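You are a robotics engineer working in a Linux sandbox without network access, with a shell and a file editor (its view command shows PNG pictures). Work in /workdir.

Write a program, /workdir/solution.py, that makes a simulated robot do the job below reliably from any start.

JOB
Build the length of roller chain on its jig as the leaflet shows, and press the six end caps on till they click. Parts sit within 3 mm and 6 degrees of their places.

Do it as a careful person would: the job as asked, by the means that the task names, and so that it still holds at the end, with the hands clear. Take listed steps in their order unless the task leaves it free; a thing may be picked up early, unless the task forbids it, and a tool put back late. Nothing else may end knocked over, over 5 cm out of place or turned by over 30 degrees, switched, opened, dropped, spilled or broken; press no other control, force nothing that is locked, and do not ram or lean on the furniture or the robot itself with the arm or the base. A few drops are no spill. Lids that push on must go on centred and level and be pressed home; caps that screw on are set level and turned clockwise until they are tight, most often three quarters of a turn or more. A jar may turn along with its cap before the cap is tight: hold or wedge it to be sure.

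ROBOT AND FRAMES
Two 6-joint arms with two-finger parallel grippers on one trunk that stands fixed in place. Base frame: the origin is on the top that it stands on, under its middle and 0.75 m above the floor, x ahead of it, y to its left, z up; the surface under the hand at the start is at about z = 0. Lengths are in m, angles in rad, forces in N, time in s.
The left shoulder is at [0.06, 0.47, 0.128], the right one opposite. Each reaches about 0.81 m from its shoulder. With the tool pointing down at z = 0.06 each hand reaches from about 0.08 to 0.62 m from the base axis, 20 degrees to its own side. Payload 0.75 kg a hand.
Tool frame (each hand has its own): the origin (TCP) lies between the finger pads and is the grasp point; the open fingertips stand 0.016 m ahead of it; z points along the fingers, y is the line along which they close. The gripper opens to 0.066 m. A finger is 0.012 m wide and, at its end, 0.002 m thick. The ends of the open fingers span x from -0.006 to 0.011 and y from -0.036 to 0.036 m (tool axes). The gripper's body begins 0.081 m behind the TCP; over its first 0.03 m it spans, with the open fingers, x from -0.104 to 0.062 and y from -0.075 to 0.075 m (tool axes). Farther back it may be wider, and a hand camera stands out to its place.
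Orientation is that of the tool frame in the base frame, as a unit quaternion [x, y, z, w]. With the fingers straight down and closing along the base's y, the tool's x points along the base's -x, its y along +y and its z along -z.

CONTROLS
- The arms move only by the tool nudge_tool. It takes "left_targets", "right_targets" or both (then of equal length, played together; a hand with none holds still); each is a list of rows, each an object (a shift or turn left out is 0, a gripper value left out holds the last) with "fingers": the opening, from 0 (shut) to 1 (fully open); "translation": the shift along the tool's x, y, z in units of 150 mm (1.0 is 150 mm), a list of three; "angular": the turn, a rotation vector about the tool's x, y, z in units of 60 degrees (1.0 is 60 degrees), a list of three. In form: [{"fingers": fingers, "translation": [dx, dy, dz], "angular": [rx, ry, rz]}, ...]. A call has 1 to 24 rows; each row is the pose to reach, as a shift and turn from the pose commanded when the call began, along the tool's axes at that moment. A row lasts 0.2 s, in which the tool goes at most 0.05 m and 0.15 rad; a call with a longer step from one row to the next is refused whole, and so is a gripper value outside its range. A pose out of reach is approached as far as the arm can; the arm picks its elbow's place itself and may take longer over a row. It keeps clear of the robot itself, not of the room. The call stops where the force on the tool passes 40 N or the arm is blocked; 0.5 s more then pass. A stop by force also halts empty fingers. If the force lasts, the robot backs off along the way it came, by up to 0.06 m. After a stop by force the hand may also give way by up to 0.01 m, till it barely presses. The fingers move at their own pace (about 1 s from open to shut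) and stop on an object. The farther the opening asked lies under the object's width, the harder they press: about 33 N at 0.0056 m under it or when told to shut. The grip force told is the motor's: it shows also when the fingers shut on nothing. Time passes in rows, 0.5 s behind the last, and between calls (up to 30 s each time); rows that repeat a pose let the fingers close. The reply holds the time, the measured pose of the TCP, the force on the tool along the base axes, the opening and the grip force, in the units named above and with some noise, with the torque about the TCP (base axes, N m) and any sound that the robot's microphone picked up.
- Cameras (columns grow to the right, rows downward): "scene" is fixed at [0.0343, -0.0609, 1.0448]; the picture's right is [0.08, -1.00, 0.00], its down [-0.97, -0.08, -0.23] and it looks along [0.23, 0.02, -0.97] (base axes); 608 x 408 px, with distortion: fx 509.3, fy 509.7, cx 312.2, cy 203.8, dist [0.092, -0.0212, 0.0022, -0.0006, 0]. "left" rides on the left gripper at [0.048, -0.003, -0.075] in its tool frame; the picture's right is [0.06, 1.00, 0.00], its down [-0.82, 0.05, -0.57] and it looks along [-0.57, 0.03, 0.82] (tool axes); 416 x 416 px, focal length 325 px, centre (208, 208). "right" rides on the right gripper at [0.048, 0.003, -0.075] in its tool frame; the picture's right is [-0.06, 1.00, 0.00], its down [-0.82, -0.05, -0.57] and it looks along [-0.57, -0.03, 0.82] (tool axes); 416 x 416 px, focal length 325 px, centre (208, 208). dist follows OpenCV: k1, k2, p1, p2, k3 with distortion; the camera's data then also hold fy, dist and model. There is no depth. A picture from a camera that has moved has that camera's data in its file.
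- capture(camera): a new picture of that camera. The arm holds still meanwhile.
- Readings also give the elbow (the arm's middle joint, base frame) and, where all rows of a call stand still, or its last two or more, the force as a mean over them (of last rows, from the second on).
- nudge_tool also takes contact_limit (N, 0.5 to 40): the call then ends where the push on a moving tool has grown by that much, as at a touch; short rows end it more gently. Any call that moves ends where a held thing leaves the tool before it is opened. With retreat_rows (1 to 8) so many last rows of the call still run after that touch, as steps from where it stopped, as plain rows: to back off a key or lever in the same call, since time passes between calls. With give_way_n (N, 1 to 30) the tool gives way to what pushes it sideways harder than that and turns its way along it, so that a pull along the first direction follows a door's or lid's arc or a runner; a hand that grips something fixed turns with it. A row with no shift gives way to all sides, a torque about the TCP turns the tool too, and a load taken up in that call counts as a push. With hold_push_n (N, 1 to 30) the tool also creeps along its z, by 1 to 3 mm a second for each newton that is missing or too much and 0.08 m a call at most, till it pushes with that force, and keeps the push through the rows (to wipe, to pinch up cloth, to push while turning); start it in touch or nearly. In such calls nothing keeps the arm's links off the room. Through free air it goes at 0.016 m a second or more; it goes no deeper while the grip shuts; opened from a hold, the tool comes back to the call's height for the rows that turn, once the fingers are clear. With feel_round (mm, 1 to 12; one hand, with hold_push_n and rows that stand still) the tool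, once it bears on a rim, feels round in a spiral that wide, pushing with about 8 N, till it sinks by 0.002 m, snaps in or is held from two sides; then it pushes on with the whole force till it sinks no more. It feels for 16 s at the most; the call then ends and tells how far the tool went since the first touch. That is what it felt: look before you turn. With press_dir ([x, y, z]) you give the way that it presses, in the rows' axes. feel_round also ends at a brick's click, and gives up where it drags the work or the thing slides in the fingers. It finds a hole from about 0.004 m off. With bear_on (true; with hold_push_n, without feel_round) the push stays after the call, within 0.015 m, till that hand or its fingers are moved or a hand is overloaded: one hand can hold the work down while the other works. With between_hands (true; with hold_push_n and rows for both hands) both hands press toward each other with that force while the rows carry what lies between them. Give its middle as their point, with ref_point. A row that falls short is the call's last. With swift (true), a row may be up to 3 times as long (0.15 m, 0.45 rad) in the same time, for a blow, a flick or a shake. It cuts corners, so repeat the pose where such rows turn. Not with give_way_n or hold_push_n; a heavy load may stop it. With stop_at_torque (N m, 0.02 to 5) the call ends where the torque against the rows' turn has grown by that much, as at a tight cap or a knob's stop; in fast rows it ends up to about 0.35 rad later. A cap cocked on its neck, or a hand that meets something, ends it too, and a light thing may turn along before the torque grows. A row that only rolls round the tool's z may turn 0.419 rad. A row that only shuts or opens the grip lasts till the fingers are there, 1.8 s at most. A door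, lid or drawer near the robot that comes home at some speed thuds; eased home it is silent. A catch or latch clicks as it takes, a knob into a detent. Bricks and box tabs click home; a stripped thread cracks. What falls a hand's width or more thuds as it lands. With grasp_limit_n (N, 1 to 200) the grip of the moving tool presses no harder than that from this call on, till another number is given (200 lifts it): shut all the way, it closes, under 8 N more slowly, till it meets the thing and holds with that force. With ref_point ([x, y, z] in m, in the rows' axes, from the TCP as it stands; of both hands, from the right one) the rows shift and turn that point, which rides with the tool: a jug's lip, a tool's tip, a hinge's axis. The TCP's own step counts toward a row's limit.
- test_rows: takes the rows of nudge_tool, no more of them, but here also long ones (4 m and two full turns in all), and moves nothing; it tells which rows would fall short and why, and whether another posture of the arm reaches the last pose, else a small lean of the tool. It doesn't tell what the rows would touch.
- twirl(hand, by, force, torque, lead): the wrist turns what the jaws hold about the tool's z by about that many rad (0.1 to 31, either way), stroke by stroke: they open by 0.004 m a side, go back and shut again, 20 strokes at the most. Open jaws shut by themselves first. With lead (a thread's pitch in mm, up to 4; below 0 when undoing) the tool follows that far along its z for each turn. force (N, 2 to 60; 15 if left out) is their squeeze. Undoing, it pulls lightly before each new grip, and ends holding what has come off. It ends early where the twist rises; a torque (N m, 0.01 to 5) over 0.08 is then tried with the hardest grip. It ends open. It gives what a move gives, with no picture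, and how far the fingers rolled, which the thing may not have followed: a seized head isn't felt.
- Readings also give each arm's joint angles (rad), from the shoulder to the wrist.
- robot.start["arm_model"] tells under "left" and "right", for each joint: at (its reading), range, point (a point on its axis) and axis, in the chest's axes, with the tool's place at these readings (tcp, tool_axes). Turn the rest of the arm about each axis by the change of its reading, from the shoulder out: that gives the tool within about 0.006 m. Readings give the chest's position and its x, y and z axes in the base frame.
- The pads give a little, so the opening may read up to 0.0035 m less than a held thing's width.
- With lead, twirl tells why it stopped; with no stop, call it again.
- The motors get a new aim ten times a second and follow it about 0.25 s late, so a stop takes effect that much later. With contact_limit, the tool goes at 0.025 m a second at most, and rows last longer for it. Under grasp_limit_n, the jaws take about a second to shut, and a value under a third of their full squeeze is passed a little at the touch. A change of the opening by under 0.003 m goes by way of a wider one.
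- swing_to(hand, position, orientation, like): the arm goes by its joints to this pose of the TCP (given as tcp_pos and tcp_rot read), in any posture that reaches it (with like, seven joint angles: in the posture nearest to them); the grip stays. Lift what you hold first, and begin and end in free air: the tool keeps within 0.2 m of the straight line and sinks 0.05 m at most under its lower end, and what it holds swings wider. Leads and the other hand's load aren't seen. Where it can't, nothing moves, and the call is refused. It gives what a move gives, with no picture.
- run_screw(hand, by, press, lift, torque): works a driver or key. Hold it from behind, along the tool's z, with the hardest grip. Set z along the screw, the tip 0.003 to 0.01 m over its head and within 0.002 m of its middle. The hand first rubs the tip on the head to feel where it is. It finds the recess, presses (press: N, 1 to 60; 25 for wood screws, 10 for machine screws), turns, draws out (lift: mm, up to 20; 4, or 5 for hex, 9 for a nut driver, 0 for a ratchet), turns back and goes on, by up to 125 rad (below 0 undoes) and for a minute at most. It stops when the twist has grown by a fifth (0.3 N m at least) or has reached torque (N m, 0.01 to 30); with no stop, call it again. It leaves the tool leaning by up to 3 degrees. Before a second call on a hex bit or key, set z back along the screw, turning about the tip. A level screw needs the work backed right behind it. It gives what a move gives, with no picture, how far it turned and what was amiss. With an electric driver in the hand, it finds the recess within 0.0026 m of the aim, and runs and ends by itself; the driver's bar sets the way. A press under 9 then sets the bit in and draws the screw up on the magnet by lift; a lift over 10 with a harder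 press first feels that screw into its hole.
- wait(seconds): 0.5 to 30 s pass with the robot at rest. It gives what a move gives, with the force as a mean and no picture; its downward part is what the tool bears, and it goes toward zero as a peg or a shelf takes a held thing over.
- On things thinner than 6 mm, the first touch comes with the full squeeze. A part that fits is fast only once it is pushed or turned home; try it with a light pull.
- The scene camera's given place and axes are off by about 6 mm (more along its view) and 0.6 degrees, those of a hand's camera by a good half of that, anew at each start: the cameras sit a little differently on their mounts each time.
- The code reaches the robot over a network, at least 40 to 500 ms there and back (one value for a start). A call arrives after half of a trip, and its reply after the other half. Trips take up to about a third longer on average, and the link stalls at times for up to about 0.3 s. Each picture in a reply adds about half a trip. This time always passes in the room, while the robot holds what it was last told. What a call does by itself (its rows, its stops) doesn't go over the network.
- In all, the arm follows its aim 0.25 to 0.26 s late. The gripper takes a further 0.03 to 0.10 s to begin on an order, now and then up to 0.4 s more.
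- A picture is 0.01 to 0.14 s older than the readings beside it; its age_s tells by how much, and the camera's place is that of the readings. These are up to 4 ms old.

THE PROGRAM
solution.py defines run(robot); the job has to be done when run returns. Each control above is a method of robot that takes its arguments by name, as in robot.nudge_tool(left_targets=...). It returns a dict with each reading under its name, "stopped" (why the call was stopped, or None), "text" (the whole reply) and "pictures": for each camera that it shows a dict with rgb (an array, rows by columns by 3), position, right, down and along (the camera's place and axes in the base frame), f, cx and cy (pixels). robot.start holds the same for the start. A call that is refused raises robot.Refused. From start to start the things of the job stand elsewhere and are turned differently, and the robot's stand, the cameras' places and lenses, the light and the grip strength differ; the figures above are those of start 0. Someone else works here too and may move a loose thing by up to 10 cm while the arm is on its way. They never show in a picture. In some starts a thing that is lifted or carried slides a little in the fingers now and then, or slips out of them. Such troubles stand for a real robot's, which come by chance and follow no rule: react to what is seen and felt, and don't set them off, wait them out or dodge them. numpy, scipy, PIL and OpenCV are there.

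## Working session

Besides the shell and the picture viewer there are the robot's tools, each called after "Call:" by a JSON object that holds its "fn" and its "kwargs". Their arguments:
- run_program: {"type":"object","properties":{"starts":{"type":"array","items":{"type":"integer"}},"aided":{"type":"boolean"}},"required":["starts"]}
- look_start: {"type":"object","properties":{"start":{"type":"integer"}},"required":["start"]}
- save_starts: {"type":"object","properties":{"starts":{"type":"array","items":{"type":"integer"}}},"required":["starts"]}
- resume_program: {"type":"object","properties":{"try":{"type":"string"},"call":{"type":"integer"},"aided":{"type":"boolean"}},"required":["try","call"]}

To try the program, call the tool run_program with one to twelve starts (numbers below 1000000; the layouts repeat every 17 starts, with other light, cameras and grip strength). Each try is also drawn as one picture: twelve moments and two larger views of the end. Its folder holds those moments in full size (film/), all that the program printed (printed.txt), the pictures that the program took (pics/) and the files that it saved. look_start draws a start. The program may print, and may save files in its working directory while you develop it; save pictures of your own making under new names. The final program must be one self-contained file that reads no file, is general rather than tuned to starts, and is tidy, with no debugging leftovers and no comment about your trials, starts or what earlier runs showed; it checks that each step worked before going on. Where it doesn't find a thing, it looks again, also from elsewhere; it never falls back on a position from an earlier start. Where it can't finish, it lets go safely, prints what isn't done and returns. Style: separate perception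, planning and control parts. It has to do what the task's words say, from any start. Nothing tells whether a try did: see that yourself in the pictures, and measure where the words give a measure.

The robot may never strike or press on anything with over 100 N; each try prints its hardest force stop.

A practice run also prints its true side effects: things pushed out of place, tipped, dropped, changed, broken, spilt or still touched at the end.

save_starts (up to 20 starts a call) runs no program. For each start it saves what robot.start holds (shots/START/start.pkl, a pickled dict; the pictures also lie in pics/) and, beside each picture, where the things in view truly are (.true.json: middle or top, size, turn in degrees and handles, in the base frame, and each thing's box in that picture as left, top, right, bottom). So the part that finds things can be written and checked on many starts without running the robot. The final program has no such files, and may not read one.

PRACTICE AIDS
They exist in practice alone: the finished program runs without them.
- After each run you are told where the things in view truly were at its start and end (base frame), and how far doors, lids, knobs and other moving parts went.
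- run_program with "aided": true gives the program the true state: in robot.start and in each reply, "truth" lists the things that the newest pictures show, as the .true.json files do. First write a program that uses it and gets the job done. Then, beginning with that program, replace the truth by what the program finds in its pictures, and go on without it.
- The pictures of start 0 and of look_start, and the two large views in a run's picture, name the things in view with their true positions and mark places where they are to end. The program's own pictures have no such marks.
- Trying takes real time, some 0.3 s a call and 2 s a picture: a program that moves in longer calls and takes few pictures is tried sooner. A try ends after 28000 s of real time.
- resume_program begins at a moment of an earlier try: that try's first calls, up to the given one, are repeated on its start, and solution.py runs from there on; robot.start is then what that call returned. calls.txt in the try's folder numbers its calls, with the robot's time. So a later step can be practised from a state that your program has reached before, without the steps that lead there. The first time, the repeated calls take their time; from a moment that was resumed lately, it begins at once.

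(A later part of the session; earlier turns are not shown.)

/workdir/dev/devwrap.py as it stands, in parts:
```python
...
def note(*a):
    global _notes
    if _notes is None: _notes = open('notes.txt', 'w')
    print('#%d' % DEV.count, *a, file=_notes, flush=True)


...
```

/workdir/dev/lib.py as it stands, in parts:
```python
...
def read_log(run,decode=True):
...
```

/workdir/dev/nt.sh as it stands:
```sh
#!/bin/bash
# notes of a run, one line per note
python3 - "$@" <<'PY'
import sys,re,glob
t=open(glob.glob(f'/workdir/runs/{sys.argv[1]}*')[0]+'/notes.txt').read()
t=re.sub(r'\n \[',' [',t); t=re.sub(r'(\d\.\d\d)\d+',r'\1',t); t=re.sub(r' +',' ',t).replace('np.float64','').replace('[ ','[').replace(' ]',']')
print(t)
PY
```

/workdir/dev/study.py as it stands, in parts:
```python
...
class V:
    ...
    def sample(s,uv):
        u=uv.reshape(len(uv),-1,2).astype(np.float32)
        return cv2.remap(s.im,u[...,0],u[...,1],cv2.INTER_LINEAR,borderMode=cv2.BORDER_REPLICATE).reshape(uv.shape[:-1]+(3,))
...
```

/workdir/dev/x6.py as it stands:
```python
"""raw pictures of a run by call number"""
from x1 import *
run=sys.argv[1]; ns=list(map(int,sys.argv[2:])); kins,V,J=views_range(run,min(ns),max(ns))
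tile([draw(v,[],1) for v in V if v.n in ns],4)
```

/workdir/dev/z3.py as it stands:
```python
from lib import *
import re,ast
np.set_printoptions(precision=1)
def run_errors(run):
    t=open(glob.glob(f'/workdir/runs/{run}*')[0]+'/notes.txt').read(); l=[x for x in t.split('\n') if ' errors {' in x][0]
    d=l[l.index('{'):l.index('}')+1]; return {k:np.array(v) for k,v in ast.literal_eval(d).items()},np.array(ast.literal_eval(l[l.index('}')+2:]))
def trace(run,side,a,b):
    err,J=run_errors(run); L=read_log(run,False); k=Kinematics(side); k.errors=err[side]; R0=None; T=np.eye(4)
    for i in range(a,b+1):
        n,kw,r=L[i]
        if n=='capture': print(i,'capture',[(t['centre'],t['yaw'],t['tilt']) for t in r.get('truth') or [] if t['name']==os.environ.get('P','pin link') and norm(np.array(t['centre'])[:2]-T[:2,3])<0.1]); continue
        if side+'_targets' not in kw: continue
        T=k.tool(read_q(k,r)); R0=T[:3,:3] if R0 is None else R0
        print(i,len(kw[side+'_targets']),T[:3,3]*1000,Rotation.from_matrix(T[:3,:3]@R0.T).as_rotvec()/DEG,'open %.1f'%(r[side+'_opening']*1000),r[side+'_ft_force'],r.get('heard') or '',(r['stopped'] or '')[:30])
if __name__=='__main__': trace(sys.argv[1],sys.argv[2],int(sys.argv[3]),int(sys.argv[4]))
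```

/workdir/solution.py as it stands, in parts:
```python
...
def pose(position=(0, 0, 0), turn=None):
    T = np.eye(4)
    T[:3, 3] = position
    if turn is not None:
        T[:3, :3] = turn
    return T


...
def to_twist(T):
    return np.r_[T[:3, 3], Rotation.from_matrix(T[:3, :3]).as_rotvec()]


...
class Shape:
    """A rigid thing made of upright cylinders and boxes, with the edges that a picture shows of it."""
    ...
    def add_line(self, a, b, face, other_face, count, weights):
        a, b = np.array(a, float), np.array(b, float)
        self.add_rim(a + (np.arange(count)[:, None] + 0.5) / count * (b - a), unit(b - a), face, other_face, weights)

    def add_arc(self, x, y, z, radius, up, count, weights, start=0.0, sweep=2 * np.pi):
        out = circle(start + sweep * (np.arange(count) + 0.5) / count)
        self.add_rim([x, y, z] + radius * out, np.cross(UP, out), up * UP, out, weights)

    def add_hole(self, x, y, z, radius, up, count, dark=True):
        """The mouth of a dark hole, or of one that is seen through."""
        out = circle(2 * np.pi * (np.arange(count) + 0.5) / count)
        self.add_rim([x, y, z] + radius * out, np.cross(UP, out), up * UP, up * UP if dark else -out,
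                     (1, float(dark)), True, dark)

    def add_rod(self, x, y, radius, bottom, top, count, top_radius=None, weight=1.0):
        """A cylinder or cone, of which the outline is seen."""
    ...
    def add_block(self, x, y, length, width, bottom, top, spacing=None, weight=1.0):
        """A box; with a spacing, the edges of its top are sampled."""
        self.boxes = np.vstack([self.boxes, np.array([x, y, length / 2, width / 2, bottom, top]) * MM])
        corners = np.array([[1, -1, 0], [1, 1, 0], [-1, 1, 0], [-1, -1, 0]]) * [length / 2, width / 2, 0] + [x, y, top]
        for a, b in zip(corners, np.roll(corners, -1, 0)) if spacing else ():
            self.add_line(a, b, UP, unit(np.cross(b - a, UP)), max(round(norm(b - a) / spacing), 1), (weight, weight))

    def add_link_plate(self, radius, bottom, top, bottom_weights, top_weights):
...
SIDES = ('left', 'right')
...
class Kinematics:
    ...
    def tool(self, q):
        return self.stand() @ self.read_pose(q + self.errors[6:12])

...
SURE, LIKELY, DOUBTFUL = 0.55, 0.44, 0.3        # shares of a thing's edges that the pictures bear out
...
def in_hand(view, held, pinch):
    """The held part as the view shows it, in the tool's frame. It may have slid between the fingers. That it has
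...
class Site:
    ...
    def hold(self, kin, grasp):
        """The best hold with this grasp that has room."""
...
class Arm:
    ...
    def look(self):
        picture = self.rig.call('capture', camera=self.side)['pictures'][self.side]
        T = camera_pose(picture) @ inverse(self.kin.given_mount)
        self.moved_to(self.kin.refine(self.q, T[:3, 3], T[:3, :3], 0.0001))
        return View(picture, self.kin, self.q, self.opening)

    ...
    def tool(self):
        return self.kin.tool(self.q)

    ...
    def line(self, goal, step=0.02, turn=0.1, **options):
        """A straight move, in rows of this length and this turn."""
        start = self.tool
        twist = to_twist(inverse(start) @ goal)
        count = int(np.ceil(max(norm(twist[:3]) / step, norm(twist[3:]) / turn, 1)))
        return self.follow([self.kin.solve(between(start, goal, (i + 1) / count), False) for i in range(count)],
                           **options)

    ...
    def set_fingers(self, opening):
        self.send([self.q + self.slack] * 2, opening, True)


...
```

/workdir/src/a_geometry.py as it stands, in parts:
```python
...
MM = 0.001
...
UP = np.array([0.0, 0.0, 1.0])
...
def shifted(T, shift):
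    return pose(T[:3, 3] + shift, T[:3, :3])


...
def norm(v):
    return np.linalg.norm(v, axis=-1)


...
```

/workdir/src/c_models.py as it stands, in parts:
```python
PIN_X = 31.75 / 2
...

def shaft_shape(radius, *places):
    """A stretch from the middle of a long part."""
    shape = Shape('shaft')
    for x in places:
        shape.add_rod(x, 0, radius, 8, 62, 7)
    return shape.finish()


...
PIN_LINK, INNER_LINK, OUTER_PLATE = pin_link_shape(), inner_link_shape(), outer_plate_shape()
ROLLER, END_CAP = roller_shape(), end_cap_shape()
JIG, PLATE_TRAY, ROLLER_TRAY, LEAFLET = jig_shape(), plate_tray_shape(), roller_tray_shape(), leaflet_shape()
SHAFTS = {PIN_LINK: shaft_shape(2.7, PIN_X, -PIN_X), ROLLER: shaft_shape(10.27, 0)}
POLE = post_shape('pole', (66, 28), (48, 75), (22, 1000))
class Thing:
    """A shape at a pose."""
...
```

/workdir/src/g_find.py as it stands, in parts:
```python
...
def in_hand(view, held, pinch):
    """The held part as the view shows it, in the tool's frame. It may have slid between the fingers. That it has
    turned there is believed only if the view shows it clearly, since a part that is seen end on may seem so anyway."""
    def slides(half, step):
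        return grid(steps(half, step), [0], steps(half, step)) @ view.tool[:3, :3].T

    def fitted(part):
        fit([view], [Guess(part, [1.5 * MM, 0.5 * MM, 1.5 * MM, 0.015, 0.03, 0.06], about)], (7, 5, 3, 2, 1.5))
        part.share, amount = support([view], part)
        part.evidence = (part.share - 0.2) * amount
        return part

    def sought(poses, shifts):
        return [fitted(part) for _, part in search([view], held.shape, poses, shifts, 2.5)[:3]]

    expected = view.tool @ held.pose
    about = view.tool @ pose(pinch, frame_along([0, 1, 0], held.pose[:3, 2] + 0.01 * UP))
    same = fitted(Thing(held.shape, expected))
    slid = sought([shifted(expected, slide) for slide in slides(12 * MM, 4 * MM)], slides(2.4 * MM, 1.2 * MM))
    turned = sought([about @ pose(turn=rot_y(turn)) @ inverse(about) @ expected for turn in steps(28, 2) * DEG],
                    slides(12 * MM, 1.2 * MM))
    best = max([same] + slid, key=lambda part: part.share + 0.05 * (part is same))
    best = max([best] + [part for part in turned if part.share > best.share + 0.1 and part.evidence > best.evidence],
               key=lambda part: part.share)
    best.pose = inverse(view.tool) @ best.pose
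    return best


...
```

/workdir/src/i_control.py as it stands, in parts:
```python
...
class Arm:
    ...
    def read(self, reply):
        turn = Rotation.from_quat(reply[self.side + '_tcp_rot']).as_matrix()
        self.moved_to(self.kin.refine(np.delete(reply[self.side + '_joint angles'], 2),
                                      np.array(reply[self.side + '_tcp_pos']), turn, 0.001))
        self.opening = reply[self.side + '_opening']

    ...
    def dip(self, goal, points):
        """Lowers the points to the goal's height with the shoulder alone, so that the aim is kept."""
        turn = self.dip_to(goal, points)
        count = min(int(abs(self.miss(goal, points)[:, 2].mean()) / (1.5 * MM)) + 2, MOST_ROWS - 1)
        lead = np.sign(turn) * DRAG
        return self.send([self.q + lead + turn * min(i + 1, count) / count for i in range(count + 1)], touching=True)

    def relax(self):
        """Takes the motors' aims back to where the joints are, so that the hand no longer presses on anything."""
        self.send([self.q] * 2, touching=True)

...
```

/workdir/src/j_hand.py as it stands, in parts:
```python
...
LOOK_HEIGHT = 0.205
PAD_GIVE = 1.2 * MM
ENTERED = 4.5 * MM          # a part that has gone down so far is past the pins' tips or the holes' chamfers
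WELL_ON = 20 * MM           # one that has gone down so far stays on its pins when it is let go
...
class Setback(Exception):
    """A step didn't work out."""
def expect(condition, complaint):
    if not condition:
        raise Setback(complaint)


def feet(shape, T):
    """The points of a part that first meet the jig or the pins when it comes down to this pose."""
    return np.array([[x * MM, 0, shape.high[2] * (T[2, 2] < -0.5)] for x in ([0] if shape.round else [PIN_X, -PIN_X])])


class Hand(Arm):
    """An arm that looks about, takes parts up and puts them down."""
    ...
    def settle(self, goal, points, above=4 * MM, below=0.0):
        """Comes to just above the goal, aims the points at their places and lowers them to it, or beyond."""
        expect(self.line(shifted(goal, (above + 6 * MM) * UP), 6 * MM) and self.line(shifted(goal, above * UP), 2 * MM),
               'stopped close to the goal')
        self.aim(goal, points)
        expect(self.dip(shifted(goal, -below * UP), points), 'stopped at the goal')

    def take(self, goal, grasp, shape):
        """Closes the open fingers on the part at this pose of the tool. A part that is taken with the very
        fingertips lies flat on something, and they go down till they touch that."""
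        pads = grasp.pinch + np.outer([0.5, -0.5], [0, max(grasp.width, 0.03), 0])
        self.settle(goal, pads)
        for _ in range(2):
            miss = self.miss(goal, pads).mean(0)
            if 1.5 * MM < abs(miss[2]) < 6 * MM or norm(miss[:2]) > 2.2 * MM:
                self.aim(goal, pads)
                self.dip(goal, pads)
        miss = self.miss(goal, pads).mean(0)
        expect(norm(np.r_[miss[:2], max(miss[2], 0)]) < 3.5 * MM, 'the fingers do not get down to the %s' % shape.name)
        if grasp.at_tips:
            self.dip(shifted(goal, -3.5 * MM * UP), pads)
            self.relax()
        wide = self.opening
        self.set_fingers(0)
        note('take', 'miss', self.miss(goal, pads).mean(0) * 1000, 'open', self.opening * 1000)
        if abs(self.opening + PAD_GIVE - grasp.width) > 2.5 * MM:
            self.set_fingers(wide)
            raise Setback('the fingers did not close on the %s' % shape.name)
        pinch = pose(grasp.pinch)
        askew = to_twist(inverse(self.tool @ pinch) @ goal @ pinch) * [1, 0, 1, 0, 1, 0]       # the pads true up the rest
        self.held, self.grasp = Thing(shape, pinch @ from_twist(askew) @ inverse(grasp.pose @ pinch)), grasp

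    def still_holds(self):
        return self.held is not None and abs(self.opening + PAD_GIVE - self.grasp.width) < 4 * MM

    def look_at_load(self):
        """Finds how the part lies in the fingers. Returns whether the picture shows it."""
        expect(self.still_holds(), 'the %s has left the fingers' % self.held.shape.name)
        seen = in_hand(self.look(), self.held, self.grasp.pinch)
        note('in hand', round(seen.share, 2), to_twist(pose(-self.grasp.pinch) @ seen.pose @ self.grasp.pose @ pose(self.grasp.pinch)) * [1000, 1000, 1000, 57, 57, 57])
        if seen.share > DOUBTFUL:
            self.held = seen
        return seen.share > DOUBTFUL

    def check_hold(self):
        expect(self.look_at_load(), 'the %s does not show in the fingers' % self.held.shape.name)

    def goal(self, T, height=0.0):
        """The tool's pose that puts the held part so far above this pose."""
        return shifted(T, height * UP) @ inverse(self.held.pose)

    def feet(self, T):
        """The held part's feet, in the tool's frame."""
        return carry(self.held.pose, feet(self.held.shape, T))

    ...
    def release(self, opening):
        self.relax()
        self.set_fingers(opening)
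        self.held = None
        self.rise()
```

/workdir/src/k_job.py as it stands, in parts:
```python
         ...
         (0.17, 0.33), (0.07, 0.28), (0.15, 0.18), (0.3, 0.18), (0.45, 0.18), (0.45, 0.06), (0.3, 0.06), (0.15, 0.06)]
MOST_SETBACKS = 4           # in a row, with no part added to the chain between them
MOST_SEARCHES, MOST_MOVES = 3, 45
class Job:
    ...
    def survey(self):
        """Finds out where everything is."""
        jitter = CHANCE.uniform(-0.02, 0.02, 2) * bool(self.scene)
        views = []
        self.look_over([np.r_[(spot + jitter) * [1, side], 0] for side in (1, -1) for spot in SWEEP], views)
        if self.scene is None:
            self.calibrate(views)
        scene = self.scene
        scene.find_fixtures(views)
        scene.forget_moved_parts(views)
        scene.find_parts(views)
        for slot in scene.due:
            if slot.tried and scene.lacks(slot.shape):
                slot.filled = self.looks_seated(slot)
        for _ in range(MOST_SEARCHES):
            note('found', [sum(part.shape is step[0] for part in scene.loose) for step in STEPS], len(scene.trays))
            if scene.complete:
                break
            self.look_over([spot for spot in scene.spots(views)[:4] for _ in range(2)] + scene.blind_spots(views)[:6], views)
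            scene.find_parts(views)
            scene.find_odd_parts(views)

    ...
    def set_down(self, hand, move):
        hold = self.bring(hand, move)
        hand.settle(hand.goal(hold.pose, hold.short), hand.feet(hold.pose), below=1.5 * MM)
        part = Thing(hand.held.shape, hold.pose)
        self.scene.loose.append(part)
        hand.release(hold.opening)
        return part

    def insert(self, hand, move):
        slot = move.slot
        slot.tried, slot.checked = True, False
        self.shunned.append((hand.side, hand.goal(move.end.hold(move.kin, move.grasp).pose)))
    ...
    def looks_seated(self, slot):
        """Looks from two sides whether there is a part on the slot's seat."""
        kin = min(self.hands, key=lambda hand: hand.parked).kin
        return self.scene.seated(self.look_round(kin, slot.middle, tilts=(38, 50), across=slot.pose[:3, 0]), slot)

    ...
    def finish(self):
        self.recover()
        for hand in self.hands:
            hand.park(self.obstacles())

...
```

View /tmp/a.png

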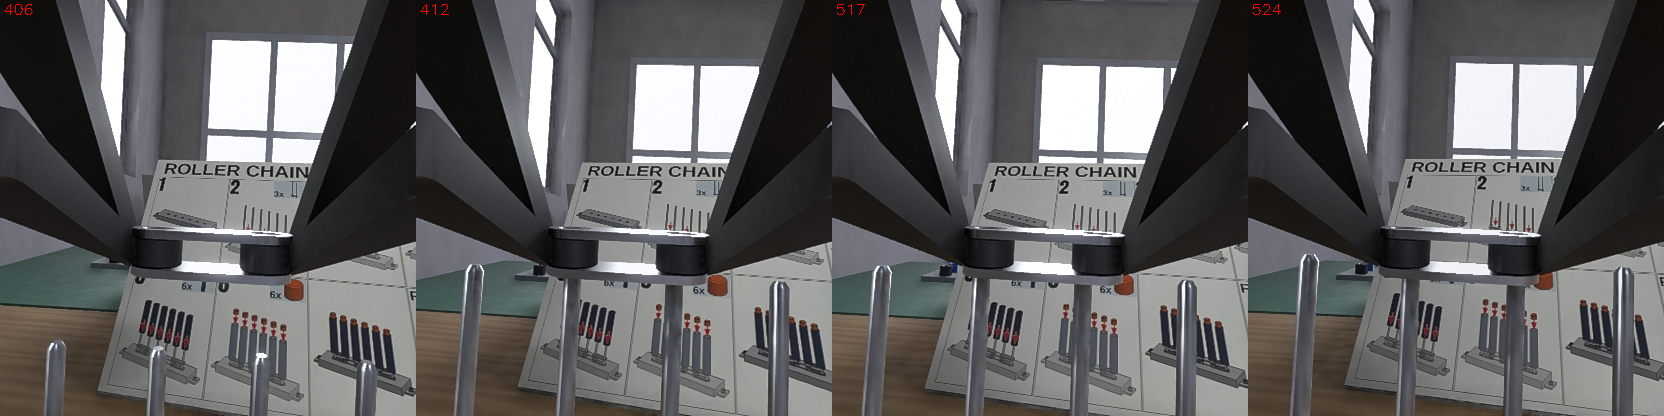

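```bash
cd /workdir; python - <<'E'
p='src/g_find.py'; s=open(p).read()
s=s.replace('''    best = max([same] + slid, key=lambda part: part.share + 0.05 * (part is same))
''','''    best = max([same] + slid, key=lambda part: part.share - 0.008 * norm(part.middle - same.middle) / MM)
''')
open(p,'w').write(s)
p='src/j_hand.py'; s=open(p).read()
a=s.index('        self.settle(goal, pads)\n'); b=s.index('        wide = self.opening')
s=s[:a]+'''        for above, within in np.array([(4, 1.8), (8, 2.4), (8, 3.5)]) * MM:
            self.settle(goal, pads, above)
            miss = self.miss(goal, pads).mean(0)
            off = max(norm(miss[:2]) - 0.4 * MM, miss[2], -miss[2] / 2)
            note('settled', miss * 1000)
            if off < within:
                break
        expect(off < within, 'the fingers do not get down to the %s' % shape.name)
        if grasp.at_tips:
            self.dip(shifted(goal, (max(miss[2], 0) - 3.5 * MM) * UP), pads)
            self.relax()
'''+s[b:]
open(p,'w').write(s)
E
cd dev; (timeout 560 python y6.py 0 > /tmp/o0 & timeout 560 python y6.py 1 > /tmp/o1; wait); cut -c1-170 /tmp/o0 /tmp/o1;  for r in ../runs/02[24]*; do ./nt.sh $(basename $r) | grep " take " | sed 's/[][]/ /g' ; done | awk '{print sqrt($4*$4+$5*$5), $6}' | python -c "
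import sys,numpy as np
a=np.loadtxt(sys.stdin); print(len(a)); print(np.percentile(a,[0,1,5,25,50,75,95,99,100],axis=0).T.round(1))"
```

```text
019_start126 299 inner link 45 real err 2.0 share 0.70 was 0.67 [ 1.5 -0.9  2.2  0.3 -1.4 -1.5] [ 0.8 -0.5  3.8  1.  -2.3 -1.1]
022_start139 656 roller 5 slide err 2.6 share 0.64 was 0.62 [ 0.9 -0.1 -0.9  0.2  1.3  0.3] [ 1.4  0.8 -2.3  0.7  2.4 -0.3]
022_start151 773 roller 45 real err 7.6 share 0.74 was 0.78 [ 1.4  0.1 -1.1 -0.6  4.3  0.1] [ 1.4  0.1 -1.1 -0.6  4.2  0.1]
end cap 0/19,0/6,0/6 | inner l 0/26,0/15,1/15 | outer p 0/42,0/21,0/21 | pin lin 0/50,0/27,0/27 | roller 0/50,1/76,4/76 | rollerB 0/17,0/21,20/21 | rollerM 1/8,0/12,8/12
022_start139 473 outer plate 30 real err 2.7 share 0.72 was 0.69 [-0.8  0.6 -2.2  0.3 -0.8  0.2] [-2.9  0.6 -0.2  0.4  0.6 -0.1]
022_start144 468 inner link 45 real err 2.3 share 0.76 was 0.72 [-2.1 -0.2  3.3  0.5 -0.6 -0.5] [-1.2 -0.1  1.6 -0.6  0.4 -1.2]
end cap 0/8,0/6,0/6 | inner l 0/15,0/18,3/18 | outer p 1/16,0/21,0/21 | pin lin 0/26,0/24,2/24 | roller 0/22,0/76,3/76 | rollerB 0/4,0/22,18/22 | rollerM 0/4,0/12,6/12ValueError: could not convert string to float: 'out'

The above exception was the direct cause of the following exception:

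Traceback (most recent call last):
  File "<string>", line 3, in <module>
    a=np.loadtxt(sys.stdin); print(len(a)); print(np.percentile(a,[0,1,5,25,50,75,95,99,100],axis=0).T.round(1))
ValueError: could not convert string 'out' to float64 at row 63, column 2.
```

```bash
cd /workdir; python - <<'E'
p='src/g_find.py'; s=open(p).read()
s=s.replace('''    best = max([same] + slid, key=lambda part: part.share - 0.008 * norm(part.middle - same.middle) / MM)
''','''    best = max([same] + slid, key=lambda part: part.share + 0.04 * (part is same) - 0.005 * norm(part.middle - same.middle) / MM)
''')
open(p,'w').write(s)
E
cd dev; for r in ../runs/02[24]*; do ./nt.sh $(basename $r) | grep " take miss" | sed 's/[][]/ /g' ; done | awk '{print sqrt($4*$4+$5*$5), $6}' | python -c "
import sys,numpy as np
a=np.loadtxt(sys.stdin); print(len(a)); print(np.percentile(a,[0,1,5,25,50,75,95,99,100],axis=0).T.round(1))"; ./nt.sh 024_start153 | awk '{n=$1; gsub(/[^0-9]/,"",n); if ((n+0>=290 && n+0<=310)) print}' | cut -c1-150;  P="inner link" python z3.py 024_start153 left 300 310 | cut -c1-150; python x6.py 024_start153 297 299 302 396
```

```text
487
[[ 0.   0.1  0.2  0.4  0.6  1.   1.6  2.4  5. ]
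 [-6.6 -2.4 -1.5 -0.7 -0.2  0.3  1.   1.5  1.9]]
#294 seat pin link 3 0.63 0.63 0.5
#298 side 0.43 [0.6 0.1 -1.1 0.1 -0.6 -0.1]
#298 MOVE inner link 1 right 2.1 [218.1 82.2 8.3] slot w 47.4 lean 55 at [0. 0. 7.] deep 13.5
#302 close 0.52 0.69 100 [-0.3 0.4 0.3 0.5 0.5 -0.2]
#310 SETBACK the fingers do not get down to the inner link
302 capture []
```

View /tmp/a.png

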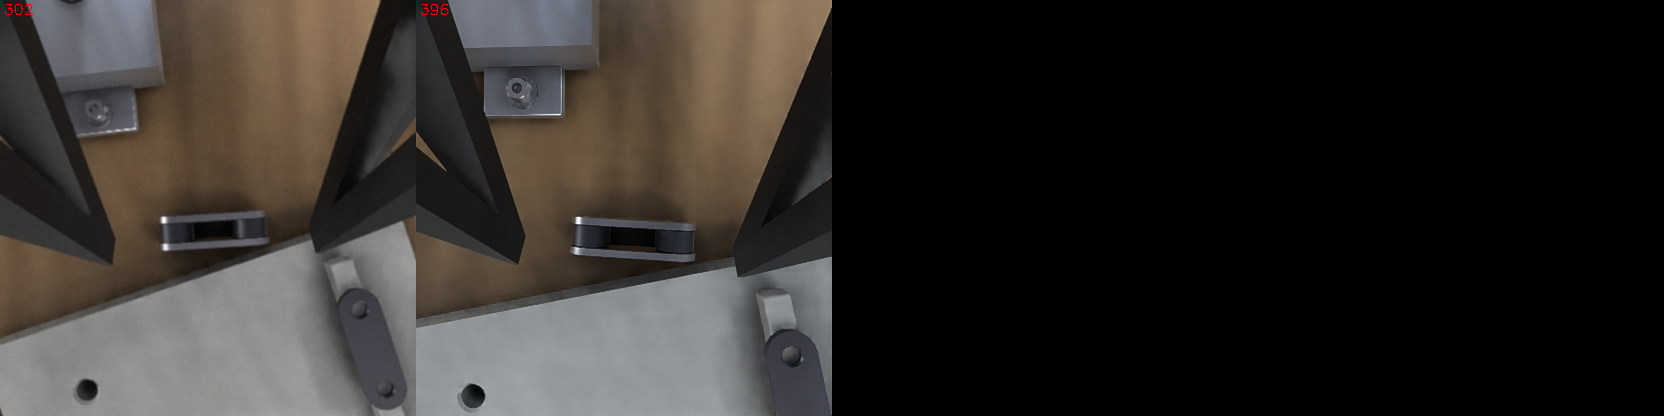

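```bash
cd /workdir; cat src/a_geometry.py; sed -n 40,200p src/d_kinematics.py; cat src/f_calibration.py
```

```text
"""Builds a length of roller chain on its jig: pin links, inner links, outer plates, rollers, end caps."""
import itertools

import cv2
import numpy as np
from scipy.spatial.transform import Rotation

MM = 0.001
DEG = np.pi / 180
UP = np.array([0.0, 0.0, 1.0])
CHANCE = np.random.default_rng(0)


# ======================================================================================================
# Geometry. A pose is a 4 x 4 matrix, a twist is six numbers: a shift, then a rotation vector.
# ======================================================================================================

def rot_x(a):
    c, s = np.cos(a), np.sin(a)
    return np.array([[1.0, 0, 0], [0, c, -s], [0, s, c]])


def rot_y(a):
    c, s = np.cos(a), np.sin(a)
    return np.array([[c, 0, s], [0, 1.0, 0], [-s, 0, c]])


def rot_z(a):
    c, s = np.cos(a), np.sin(a)
    return np.array([[c, -s, 0], [s, c, 0], [0, 0, 1.0]])


def rotation(vector):
    return cv2.Rodrigues(np.array(vector, float))[0]


def pose(position=(0, 0, 0), turn=None):
    T = np.eye(4)
    T[:3, 3] = position
    if turn is not None:
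        T[:3, :3] = turn
    return T


def inverse(T):
    return pose(-T[:3, :3].T @ T[:3, 3], T[:3, :3].T)


def carry(T, points):
    return np.asarray(points) @ T[:3, :3].T + T[:3, 3]


def shifted(T, shift):
    return pose(T[:3, 3] + shift, T[:3, :3])


def from_twist(twist):
    return pose(twist[:3], rotation(twist[3:]))


def to_twist(T):
    return np.r_[T[:3, 3], Rotation.from_matrix(T[:3, :3]).as_rotvec()]


def adjoint(T):
    """The matrix that takes a twist given in the frame T to the frame that T stands in."""
    R, (x, y, z) = T[:3, :3], T[:3, 3]
    return np.block([[R, np.array([[0, -z, y], [z, 0, -x], [-y, x, 0]]) @ R], [np.zeros((3, 3)), R]])


def between(A, B, share):
    """The pose that lies this share of the way from A to B."""
    return A @ from_twist(share * to_twist(inverse(A) @ B))


def norm(v):
    return np.linalg.norm(v, axis=-1)


def unit(v):
    v = np.asarray(v, float)
    return v / np.maximum(norm(v), 1e-12)[..., None]


def circle(angles):
    return np.stack([np.cos(angles), np.sin(angles), 0 * angles], -1)


def steps(half, step):
    """Evenly spaced numbers about zero."""
    return np.arange(-round(half / step), round(half / step) + 1) * step


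def grid(*axes):
    return np.array(list(itertools.product(*axes)), float)


def angle_between(a, b):
    return float(np.arccos(np.clip(unit(a) @ unit(b), -1, 1)))


def heading(T):
    return float(np.arctan2(T[1, 0], T[0, 0]))


def frame_along(y, z):
    """The rotation whose y is the given one, with its z as near to the given one as can be."""
    x = unit(np.cross(y, z))
    return np.column_stack([x, y, np.cross(x, y)])
    def read_pose(self, q):
        return self.chain(q)[0]

    def jacobian(self, q):
        tool, points, axes = self.chain(q)
        return np.vstack([np.cross(axes, tool[:3, 3] - points).T, axes.T])

    def stand(self):
        return pose(self.shoulder) @ from_twist(self.errors[12:]) @ pose(-self.shoulder)

    def tool(self, q):
        return self.stand() @ self.read_pose(q + self.errors[6:12])

    def mount(self):
        return self.given_mount @ from_twist(self.errors[:6])

    def camera(self, q):
        return self.tool(q) @ self.mount()

    def camera_by_errors(self, q):
        """How the camera moves, as a twist in its own frame, with each of the errors."""
        _, points, axes = self.chain(q + self.errors[6:12])
        to_camera = adjoint(inverse(self.camera(q)) @ self.stand())
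        return np.hstack([np.eye(6), to_camera @ np.vstack([np.cross(points, axes).T, axes.T]),
                          to_camera @ adjoint(pose(self.shoulder))])

    def refine(self, q, position, turn, turn_noise):
        """Joint angles that agree with the coarse angle readings and with the finer readings of the pose."""
        read = self.read_pose(q)
        miss = np.r_[position - read[:3, 3], Rotation.from_matrix(turn @ read[:3, :3].T).as_rotvec()]
        weights = np.r_[[1 / (0.12 * MM)] * 3, [1 / turn_noise] * 3]
        A = np.vstack([self.jacobian(q) * weights[:, None], np.eye(6) / 0.001])
        return q + np.linalg.lstsq(A, np.r_[miss * weights, np.zeros(6)], rcond=None)[0]

    def solve(self, T, checked=True):
        """The joint readings that bring the true tool to this pose, or None if it is out of reach."""
        T = inverse(self.stand()) @ T
        wrist = T[:3, 3] - HAND_LENGTH * T[:3, 2] - self.shoulder
        upper, distance = norm(UPPER_ARM), norm(wrist)
        if checked and not (0.13 < distance < WRIST_REACH and np.hypot(wrist[0], wrist[1]) > 0.03):
            return None
        crank = np.arctan2(UPPER_ARM[0], UPPER_ARM[2])
        bend = np.arccos(np.clip((distance ** 2 - upper ** 2 - FOREARM ** 2) / (2 * upper * FOREARM), -1, 1))
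        waist = np.arctan2(wrist[1], wrist[0])
        lift = np.arctan2(np.hypot(wrist[0], wrist[1]), wrist[2]) - crank \
            - np.arctan2(FOREARM * np.sin(bend), upper + FOREARM * np.cos(bend))
        M = (rot_z(waist) @ rot_y(lift + bend + crank)).T @ T[:3, :3]
        q = np.array([self.sign * waist, lift, bend + crank, self.sign * np.arctan2(M[1, 2], M[0, 2]),
                      np.arccos(np.clip(M[2, 2], -1, 1)), self.sign * np.arctan2(M[2, 1], -M[2, 0])])
        q -= self.errors[6:12]
        return q if not checked or (np.all(q > JOINT_LOW) and np.all(q < JOINT_HIGH)) else None


def hand_turn(azimuth, lean):
    """The fingers point down and lean towards the azimuth; the camera is behind them and looks that way."""
    return rot_z(azimuth) @ rot_y(np.pi - lean)


# ======================================================================================================
# Perception: the jig, and the arms' errors as the pictures of it show them
# ======================================================================================================

ACROSS = -np.pi / 2         # the jig and the trays lie roughly across the table
ON_TABLE = np.array([0.02, 0.02, 0, 0, 0, 0.1])


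def sight_jig(view):
    """The jig's pose in the camera's frame, or None if the picture doesn't show it well."""
    chart = Chart(np.maximum(view.eye[:2] - 0.4, (0.03, -0.45)), np.minimum(view.eye[:2] + 0.4, (0.5, 0.45)), 2 * MM)
    if min(chart.places.shape[:2]) * chart.step < 0.3:
        return None
    score, T, scale = chart.best_outline(chart.outlines([view], JIG.high[2], 2 * MM), JIG,
                                         ACROSS + steps(30, 3) * DEG, 1 + steps(0.12, 0.04))
    if score < 0.15:
        return None
    jig = Thing(JIG, shifted(T, (T[:3, 3] + JIG.high[2] * UP - view.eye) * (1 / scale - 1)))
    fit([view], [Guess(jig, [0.02] * 3 + [0.08] * 3)], (8, 6, 4, 3, 2))
    share, amount = support([view], jig)
    return inverse(view.pose) @ jig.pose if share > 0.7 and amount > 0.6 * len(JIG.rims) else None


def rough_calibration(sightings, arms):
    """Fits the arms' errors so that the sightings, pairs of a view and what sight_jig gave, agree on one jig."""
    for kin in arms:
        kin.errors = np.zeros(18)
    seen = np.array([view.kin.camera(view.q) @ local for view, local in sightings])
    place = np.r_[np.median(seen[:, :2, 3], 0), np.median([heading(T) for T in seen])]
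    spread = np.concatenate([kin.SPREAD for kin in arms] + [[1.0, 1.0, 1.0]])
    noise = np.array([1 * MM, 1 * MM, 2 * MM, 0.02, 0.008, 0.004])
    for slack in (30, 15, 8, 5, 3, 2, 2, 2):
        jig = pose([*place[:2], 0], rot_z(place[2]))
        rows, misses = [np.diag(1 / spread)], [-np.concatenate([kin.errors for kin in arms] + [[0, 0, 0]]) / spread]
        for view, local in sightings:
            miss = to_twist(inverse(view.kin.camera(view.q) @ local) @ jig) / noise
            J = np.zeros((6, len(spread)))
            J[:, 18 * arms.index(view.kin):][:, :18] = adjoint(inverse(local)) @ view.kin.camera_by_errors(view.q)
            J[:2, -3:-1], J[5, -1] = -jig[:2, :2].T, -1
            weight = 1 / (1 + (norm(miss) / slack / 2) ** 2)
            rows.append(J / noise[:, None] * weight)
            misses.append(miss * weight)
        change = np.linalg.lstsq(np.vstack(rows), np.concatenate(misses), rcond=None)[0]
        place = place + change[-3:]
        for i, kin in enumerate(arms):
            kin.errors = kin.errors + change[18 * i:18 * i + 18]
    return Thing(JIG, pose([*place[:2], 0], rot_z(place[2])))


def fine_calibration(views, landmarks, arms, scenery=()):
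    """Fits the arms' errors and the landmarks' places to the edges in all views."""
    for reaches in ((5, 3), (2, 1.5, 1.5)):
        for view in views:
            view.reset()
        fit(views, [Guess(thing, ON_TABLE) for thing in landmarks], reaches, scenery, STEADY, arms)
    for view in views:
        view.reset()
```

```bash
cd /workdir; python - <<'E'
p='src/c_models.py'; s=open(p).read()
a=s.index('PIN_X = '); b=s.index('def shaft_shape')
s=s[:a]+'''PIN_X = 31.75 / 2           # half the chain's pitch
PLATE_RADIUS, PIN_RADIUS, ROLLER_RADIUS = 7.85, 2.7, 10.27


def pin_link_shape():
    shape = Shape('pin link')
    foot, collar, tip = 3.8, 3.95, 1.6
    plate_bottom, plate_top, collar_top, top = 8.9, 11.1, 25.0, 145.0
    shape.add_link_plate(7.8, plate_bottom, plate_top, (1, 0), (1, 0))
    for x in (PIN_X, -PIN_X):
        shape.add_rod(x, 0, foot, 0, plate_bottom, 2, weight=0.5)
        shape.add_arc(x, 0, 0, foot, -1, 6, (0.5, 0))
        shape.add_rod(x, 0, collar, plate_top, collar_top, 3, weight=0.5)
        shape.add_rod(x, 0, PIN_RADIUS, collar_top, top - 2, 16, weight=0.7)
        shape.add_rod(x, 0, PIN_RADIUS, top - 2, top, 0, tip)
        shape.add_arc(x, 0, top, tip, 1, 8, (0.7, 0))
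        shape.add_arc(x, 0, collar_top, collar, 1, 8, (0, 0.3))
    return shape.finish()


def inner_link_shape():
    shape = Shape('inner link')
    thickness, top, bush, hole = 2.7, 14.0, 7.2, 4.4
    shape.add_link_plate(PLATE_RADIUS, 0, thickness, (0.7, 0.7), (0.4, 0.2))
    shape.add_link_plate(PLATE_RADIUS, top - thickness, top, (0.4, 0.2), (1, 0.7))
    for x in (PIN_X, -PIN_X):
        shape.add_rod(x, 0, bush, thickness, top - thickness, 3)
        shape.add_hole(x, 0, top - 0.2, hole, 1, 10)
        shape.add_hole(x, 0, 0.2, hole, -1, 10)
    return shape.finish()


def outer_plate_shape():
    shape = Shape('outer plate')
    top, hole = 2.2, 3.05
    shape.add_link_plate(PLATE_RADIUS, 0, top, (1, 0), (1, 0))
    for x in (PIN_X, -PIN_X):
        shape.add_hole(x, 0, top - 0.5, hole, 1, 10, dark=False)
        shape.add_hole(x, 0, 0.5, hole, -1, 10, dark=False)
    return shape.finish()


def roller_shape():
    shape = Shape('roller')
    top, hole = 108.0, 4.45
    shape.add_rod(0, 0, ROLLER_RADIUS, 0, top, 24)
    for z, up in ((0, -1), (top, 1)):
        shape.add_arc(0, 0, z - up * 0.3, ROLLER_RADIUS, up, 24, (1, 0.5))
        shape.add_hole(0, 0, z, hole, up, 12)
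    return shape.finish()


def end_cap_shape():
    shape = Shape('end cap')
    radius, flat, hole, shoulder, top = 7.9, 6.5, 3.0, 12.0, 13.7
    shape.add_rod(0, 0, radius, 0, shoulder, 5)
    shape.add_rod(0, 0, radius, shoulder, top, 0, flat)
    shape.add_arc(0, 0, 0, radius, -1, 24, (1, 0.5))
    shape.add_arc(0, 0, shoulder, radius, 1, 20, (0.6, 0.3))
    shape.add_arc(0, 0, top, flat, 1, 20, (0.8, 0.8))
    shape.add_hole(0, 0, 0, hole, -1, 10)
    return shape.finish()


def jig_shape():
    """A block with six holes, and the lugs that it is bolted down by."""
    shape = Shape('jig')
    shape.add_block(0, 0, 230, 60.3, 0, 20, 6)
    shape.add_block(0, 0, 266, 30, 0, 9)
    for i in range(6):
        shape.add_hole((2 * i - 5) * PIN_X, 0, 19, 4.1, 1, 12)
    return shape.finish()


def plate_tray_shape():
    """A board with a rail for the outer plates and holes for the pin links."""
    shape = Shape('plate tray')
    shape.add_block(0, 0, 230, 180, 0, 16, 8)
    shape.add_block(0, -55, 205, 9, 16, 24, 12, 0.3)
    for x, side in itertools.product((-70, 0, 70), (1, -1)):
        shape.add_hole(x + side * PIN_X, 55, 15, 4.1, 1, 8)
    return shape.finish()


def roller_tray_shape():
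    shape = Shape('roller tray')
    shape.add_block(0, 0, 210, 210, 0, 16, 8)
    return shape.finish()


def leaflet_shape():
    """The board, upright and facing -y, with the room that its stand takes behind it."""
    shape = Shape('leaflet')
    width, height = 420.0, 297.0
    shape.add_block(0, 86, width, 170, 0, height)
    corners = np.array([[-1, 0, 1], [-1, 0, 0], [1, 0, 0], [1, 0, 1]]) * [width / 2, 0, height]
    front = np.array([0.0, -1.0, 0.0])
    for a, b in zip(corners, corners[1:]):
        shape.add_line(a, b, front, front, 16, (1, 1))
    return shape.finish()


'''+s[b:]
s=s.replace('shaft_shape(2.7, PIN_X, -PIN_X), ROLLER: shaft_shape(10.27, 0)','shaft_shape(PIN_RADIUS, PIN_X, -PIN_X), ROLLER: shaft_shape(ROLLER_RADIUS, 0)')
open(p,'w').write(s)

p='src/j_hand.py'; s=open(p).read()
a=s.index('    def still_holds(self):'); b=s.index('    def check_hold(')
s=s[:a]+'''    def still_holds(self):
        return self.held is not None and self.opening > SHUT

    def look_at_load(self):
        """Finds how the part lies in the fingers. Returns whether the picture and their opening bear that out."""
        expect(self.still_holds(), 'the %s has left the fingers' % self.held.shape.name)
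        seen = in_hand(self.look(), self.held, self.grasp.pinch)
        note('in hand', round(seen.share, 2), to_twist(pose(-self.grasp.pinch) @ seen.pose @ self.grasp.pose @ pose(self.grasp.pinch)) * [1000, 1000, 1000, 57, 57, 57])
        sure = seen.share > DOUBTFUL and abs(self.opening + PAD_GIVE - self.grasp.width) < 4 * MM
        if sure:
            self.held = seen
        return sure

'''+s[b:]
s=s.replace('PAD_GIVE = 1.2 * MM\n','PAD_GIVE, SHUT = 1.2 * MM, 0.7 * MM\n')
open(p,'w').write(s)

p='src/k_job.py'; s=open(p).read()
s=s.replace('''        hand.settle(hand.goal(hold.pose, hold.short), hand.feet(hold.pose), below=1.5 * MM)
        part = Thing(hand.held.shape, hold.pose)
        self.scene.loose.append(part)
        hand.release(hold.opening)
        return part
''','''        part = Thing(hand.held.shape, hold.pose)
        self.scene.loose.append(part)
        try:
            hand.settle(hand.goal(hold.pose, hold.short), hand.feet(hold.pose), below=1.5 * MM)
        finally:
            hand.release(hold.opening)
        return part
''')
s=s.replace('''                slot.filled = self.looks_seated(slot)
''','''                slot.filled = self.looks_seated(slot)
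        if any(slot.shape in (PIN_LINK, INNER_LINK) for slot in scene.due):     # pin links stand loose till tied together
            for slot in scene.slots:
                slot.checked &= slot.shape is not PIN_LINK
''')
s=s.replace('MOST_SETBACKS = 4 ','MOST_SETBACKS = 6 ')
open(p,'w').write(s)
E
cat > dev/inject.py <<'E'


# ---- development only: lets parts go on purpose ----
import random as _random
_rise, _logged_run = Hand.rise, run
_drops = []


def _dropping_rise(self):
    if self.held is not None and self.tool[2, 3] < 0.19 and getattr(self, '_seen', None) is not self.held.shape:
        for drop in _drops:
            if drop['shape'] is self.held.shape and getattr(self, '_fresh', False):
                drop['count'] -= 1
                if drop['count'] == -1:
                    self.line(shifted(self.tool, drop['height'] * UP), 0.012)
                    note('INJECT', self.held.shape.name, self.tool[:3, 3] * 1000)
                    self.set_fingers(self.opening + 0.006)
                    self.set_fingers(0)
                    self._fresh = False
                    raise Setback('injected drop')
    self._fresh = False
    _rise(self)


_take = Hand.take
def _marking_take(self, *a):
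    _take(self, *a); self._fresh = True


Hand.rise, Hand.take = _dropping_rise, _marking_take


def run(robot):
    r = _random.Random(str(robot.start['left_tcp_pos']) + str(robot.start['right_ft_force']))
    for shape, n in r.sample([(PIN_LINK, 3), (INNER_LINK, 2), (OUTER_PLATE, 3), (ROLLER, 6), (END_CAP, 6)], 2):
        _drops.append(dict(shape=shape, count=r.randrange(n), height=r.uniform(0.01, 0.1)))
    _logged_run(robot)
E
cat > dev/build.sh <<'E'
#!/bin/bash
cd /workdir
export LC_ALL=C
if [ "$1" = final ]; then cat src/*.py | grep -v '^ *note(' > solution.py
elif [ "$1" = inject ]; then cat src/*.py dev/devwrap.py dev/inject.py > solution.py
else cat src/*.py dev/devwrap.py > solution.py; fi
python -c "import solution" && wc -l solution.py
E
dev/build.sh final; cp solution.py /tmp/final_a.py; dev/build.sh inject; cd dev; for r in ../runs/02[24]*; do ./nt.sh $(basename $r) | grep "seat pin" ; done | awk '{print $6}' | sort -n | head -8 | tr '\n' ' '; python - <<'E'
from lib import *
import glob
mx=[]
for d in sorted(glob.glob('/workdir/runs/02[24]*')):
    L=read_log(d,False)
    o=[r[s+'_opening'] for n,kw,r in L for s in SIDES if s+'_opening' in r and r[s+'_opening']<0.004]
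    if o: mx.append((d[-3:],len(o),min(o),max(o)))
print(mx)
E
```

```text
2092 solution.py
2194 solution.py
0.05 0.53 0.6 0.61 0.61 0.62 0.62 0.62 [('144', 4, 0.0, 0.0), ('146', 4, 0.0, 0.0), ('150', 4, 0.0, 0.0), ('152', 3, 0.0, 0.0), ('154', 42, 0.0, 0.0), ('156', 22, 0.0, 0.0)]
```

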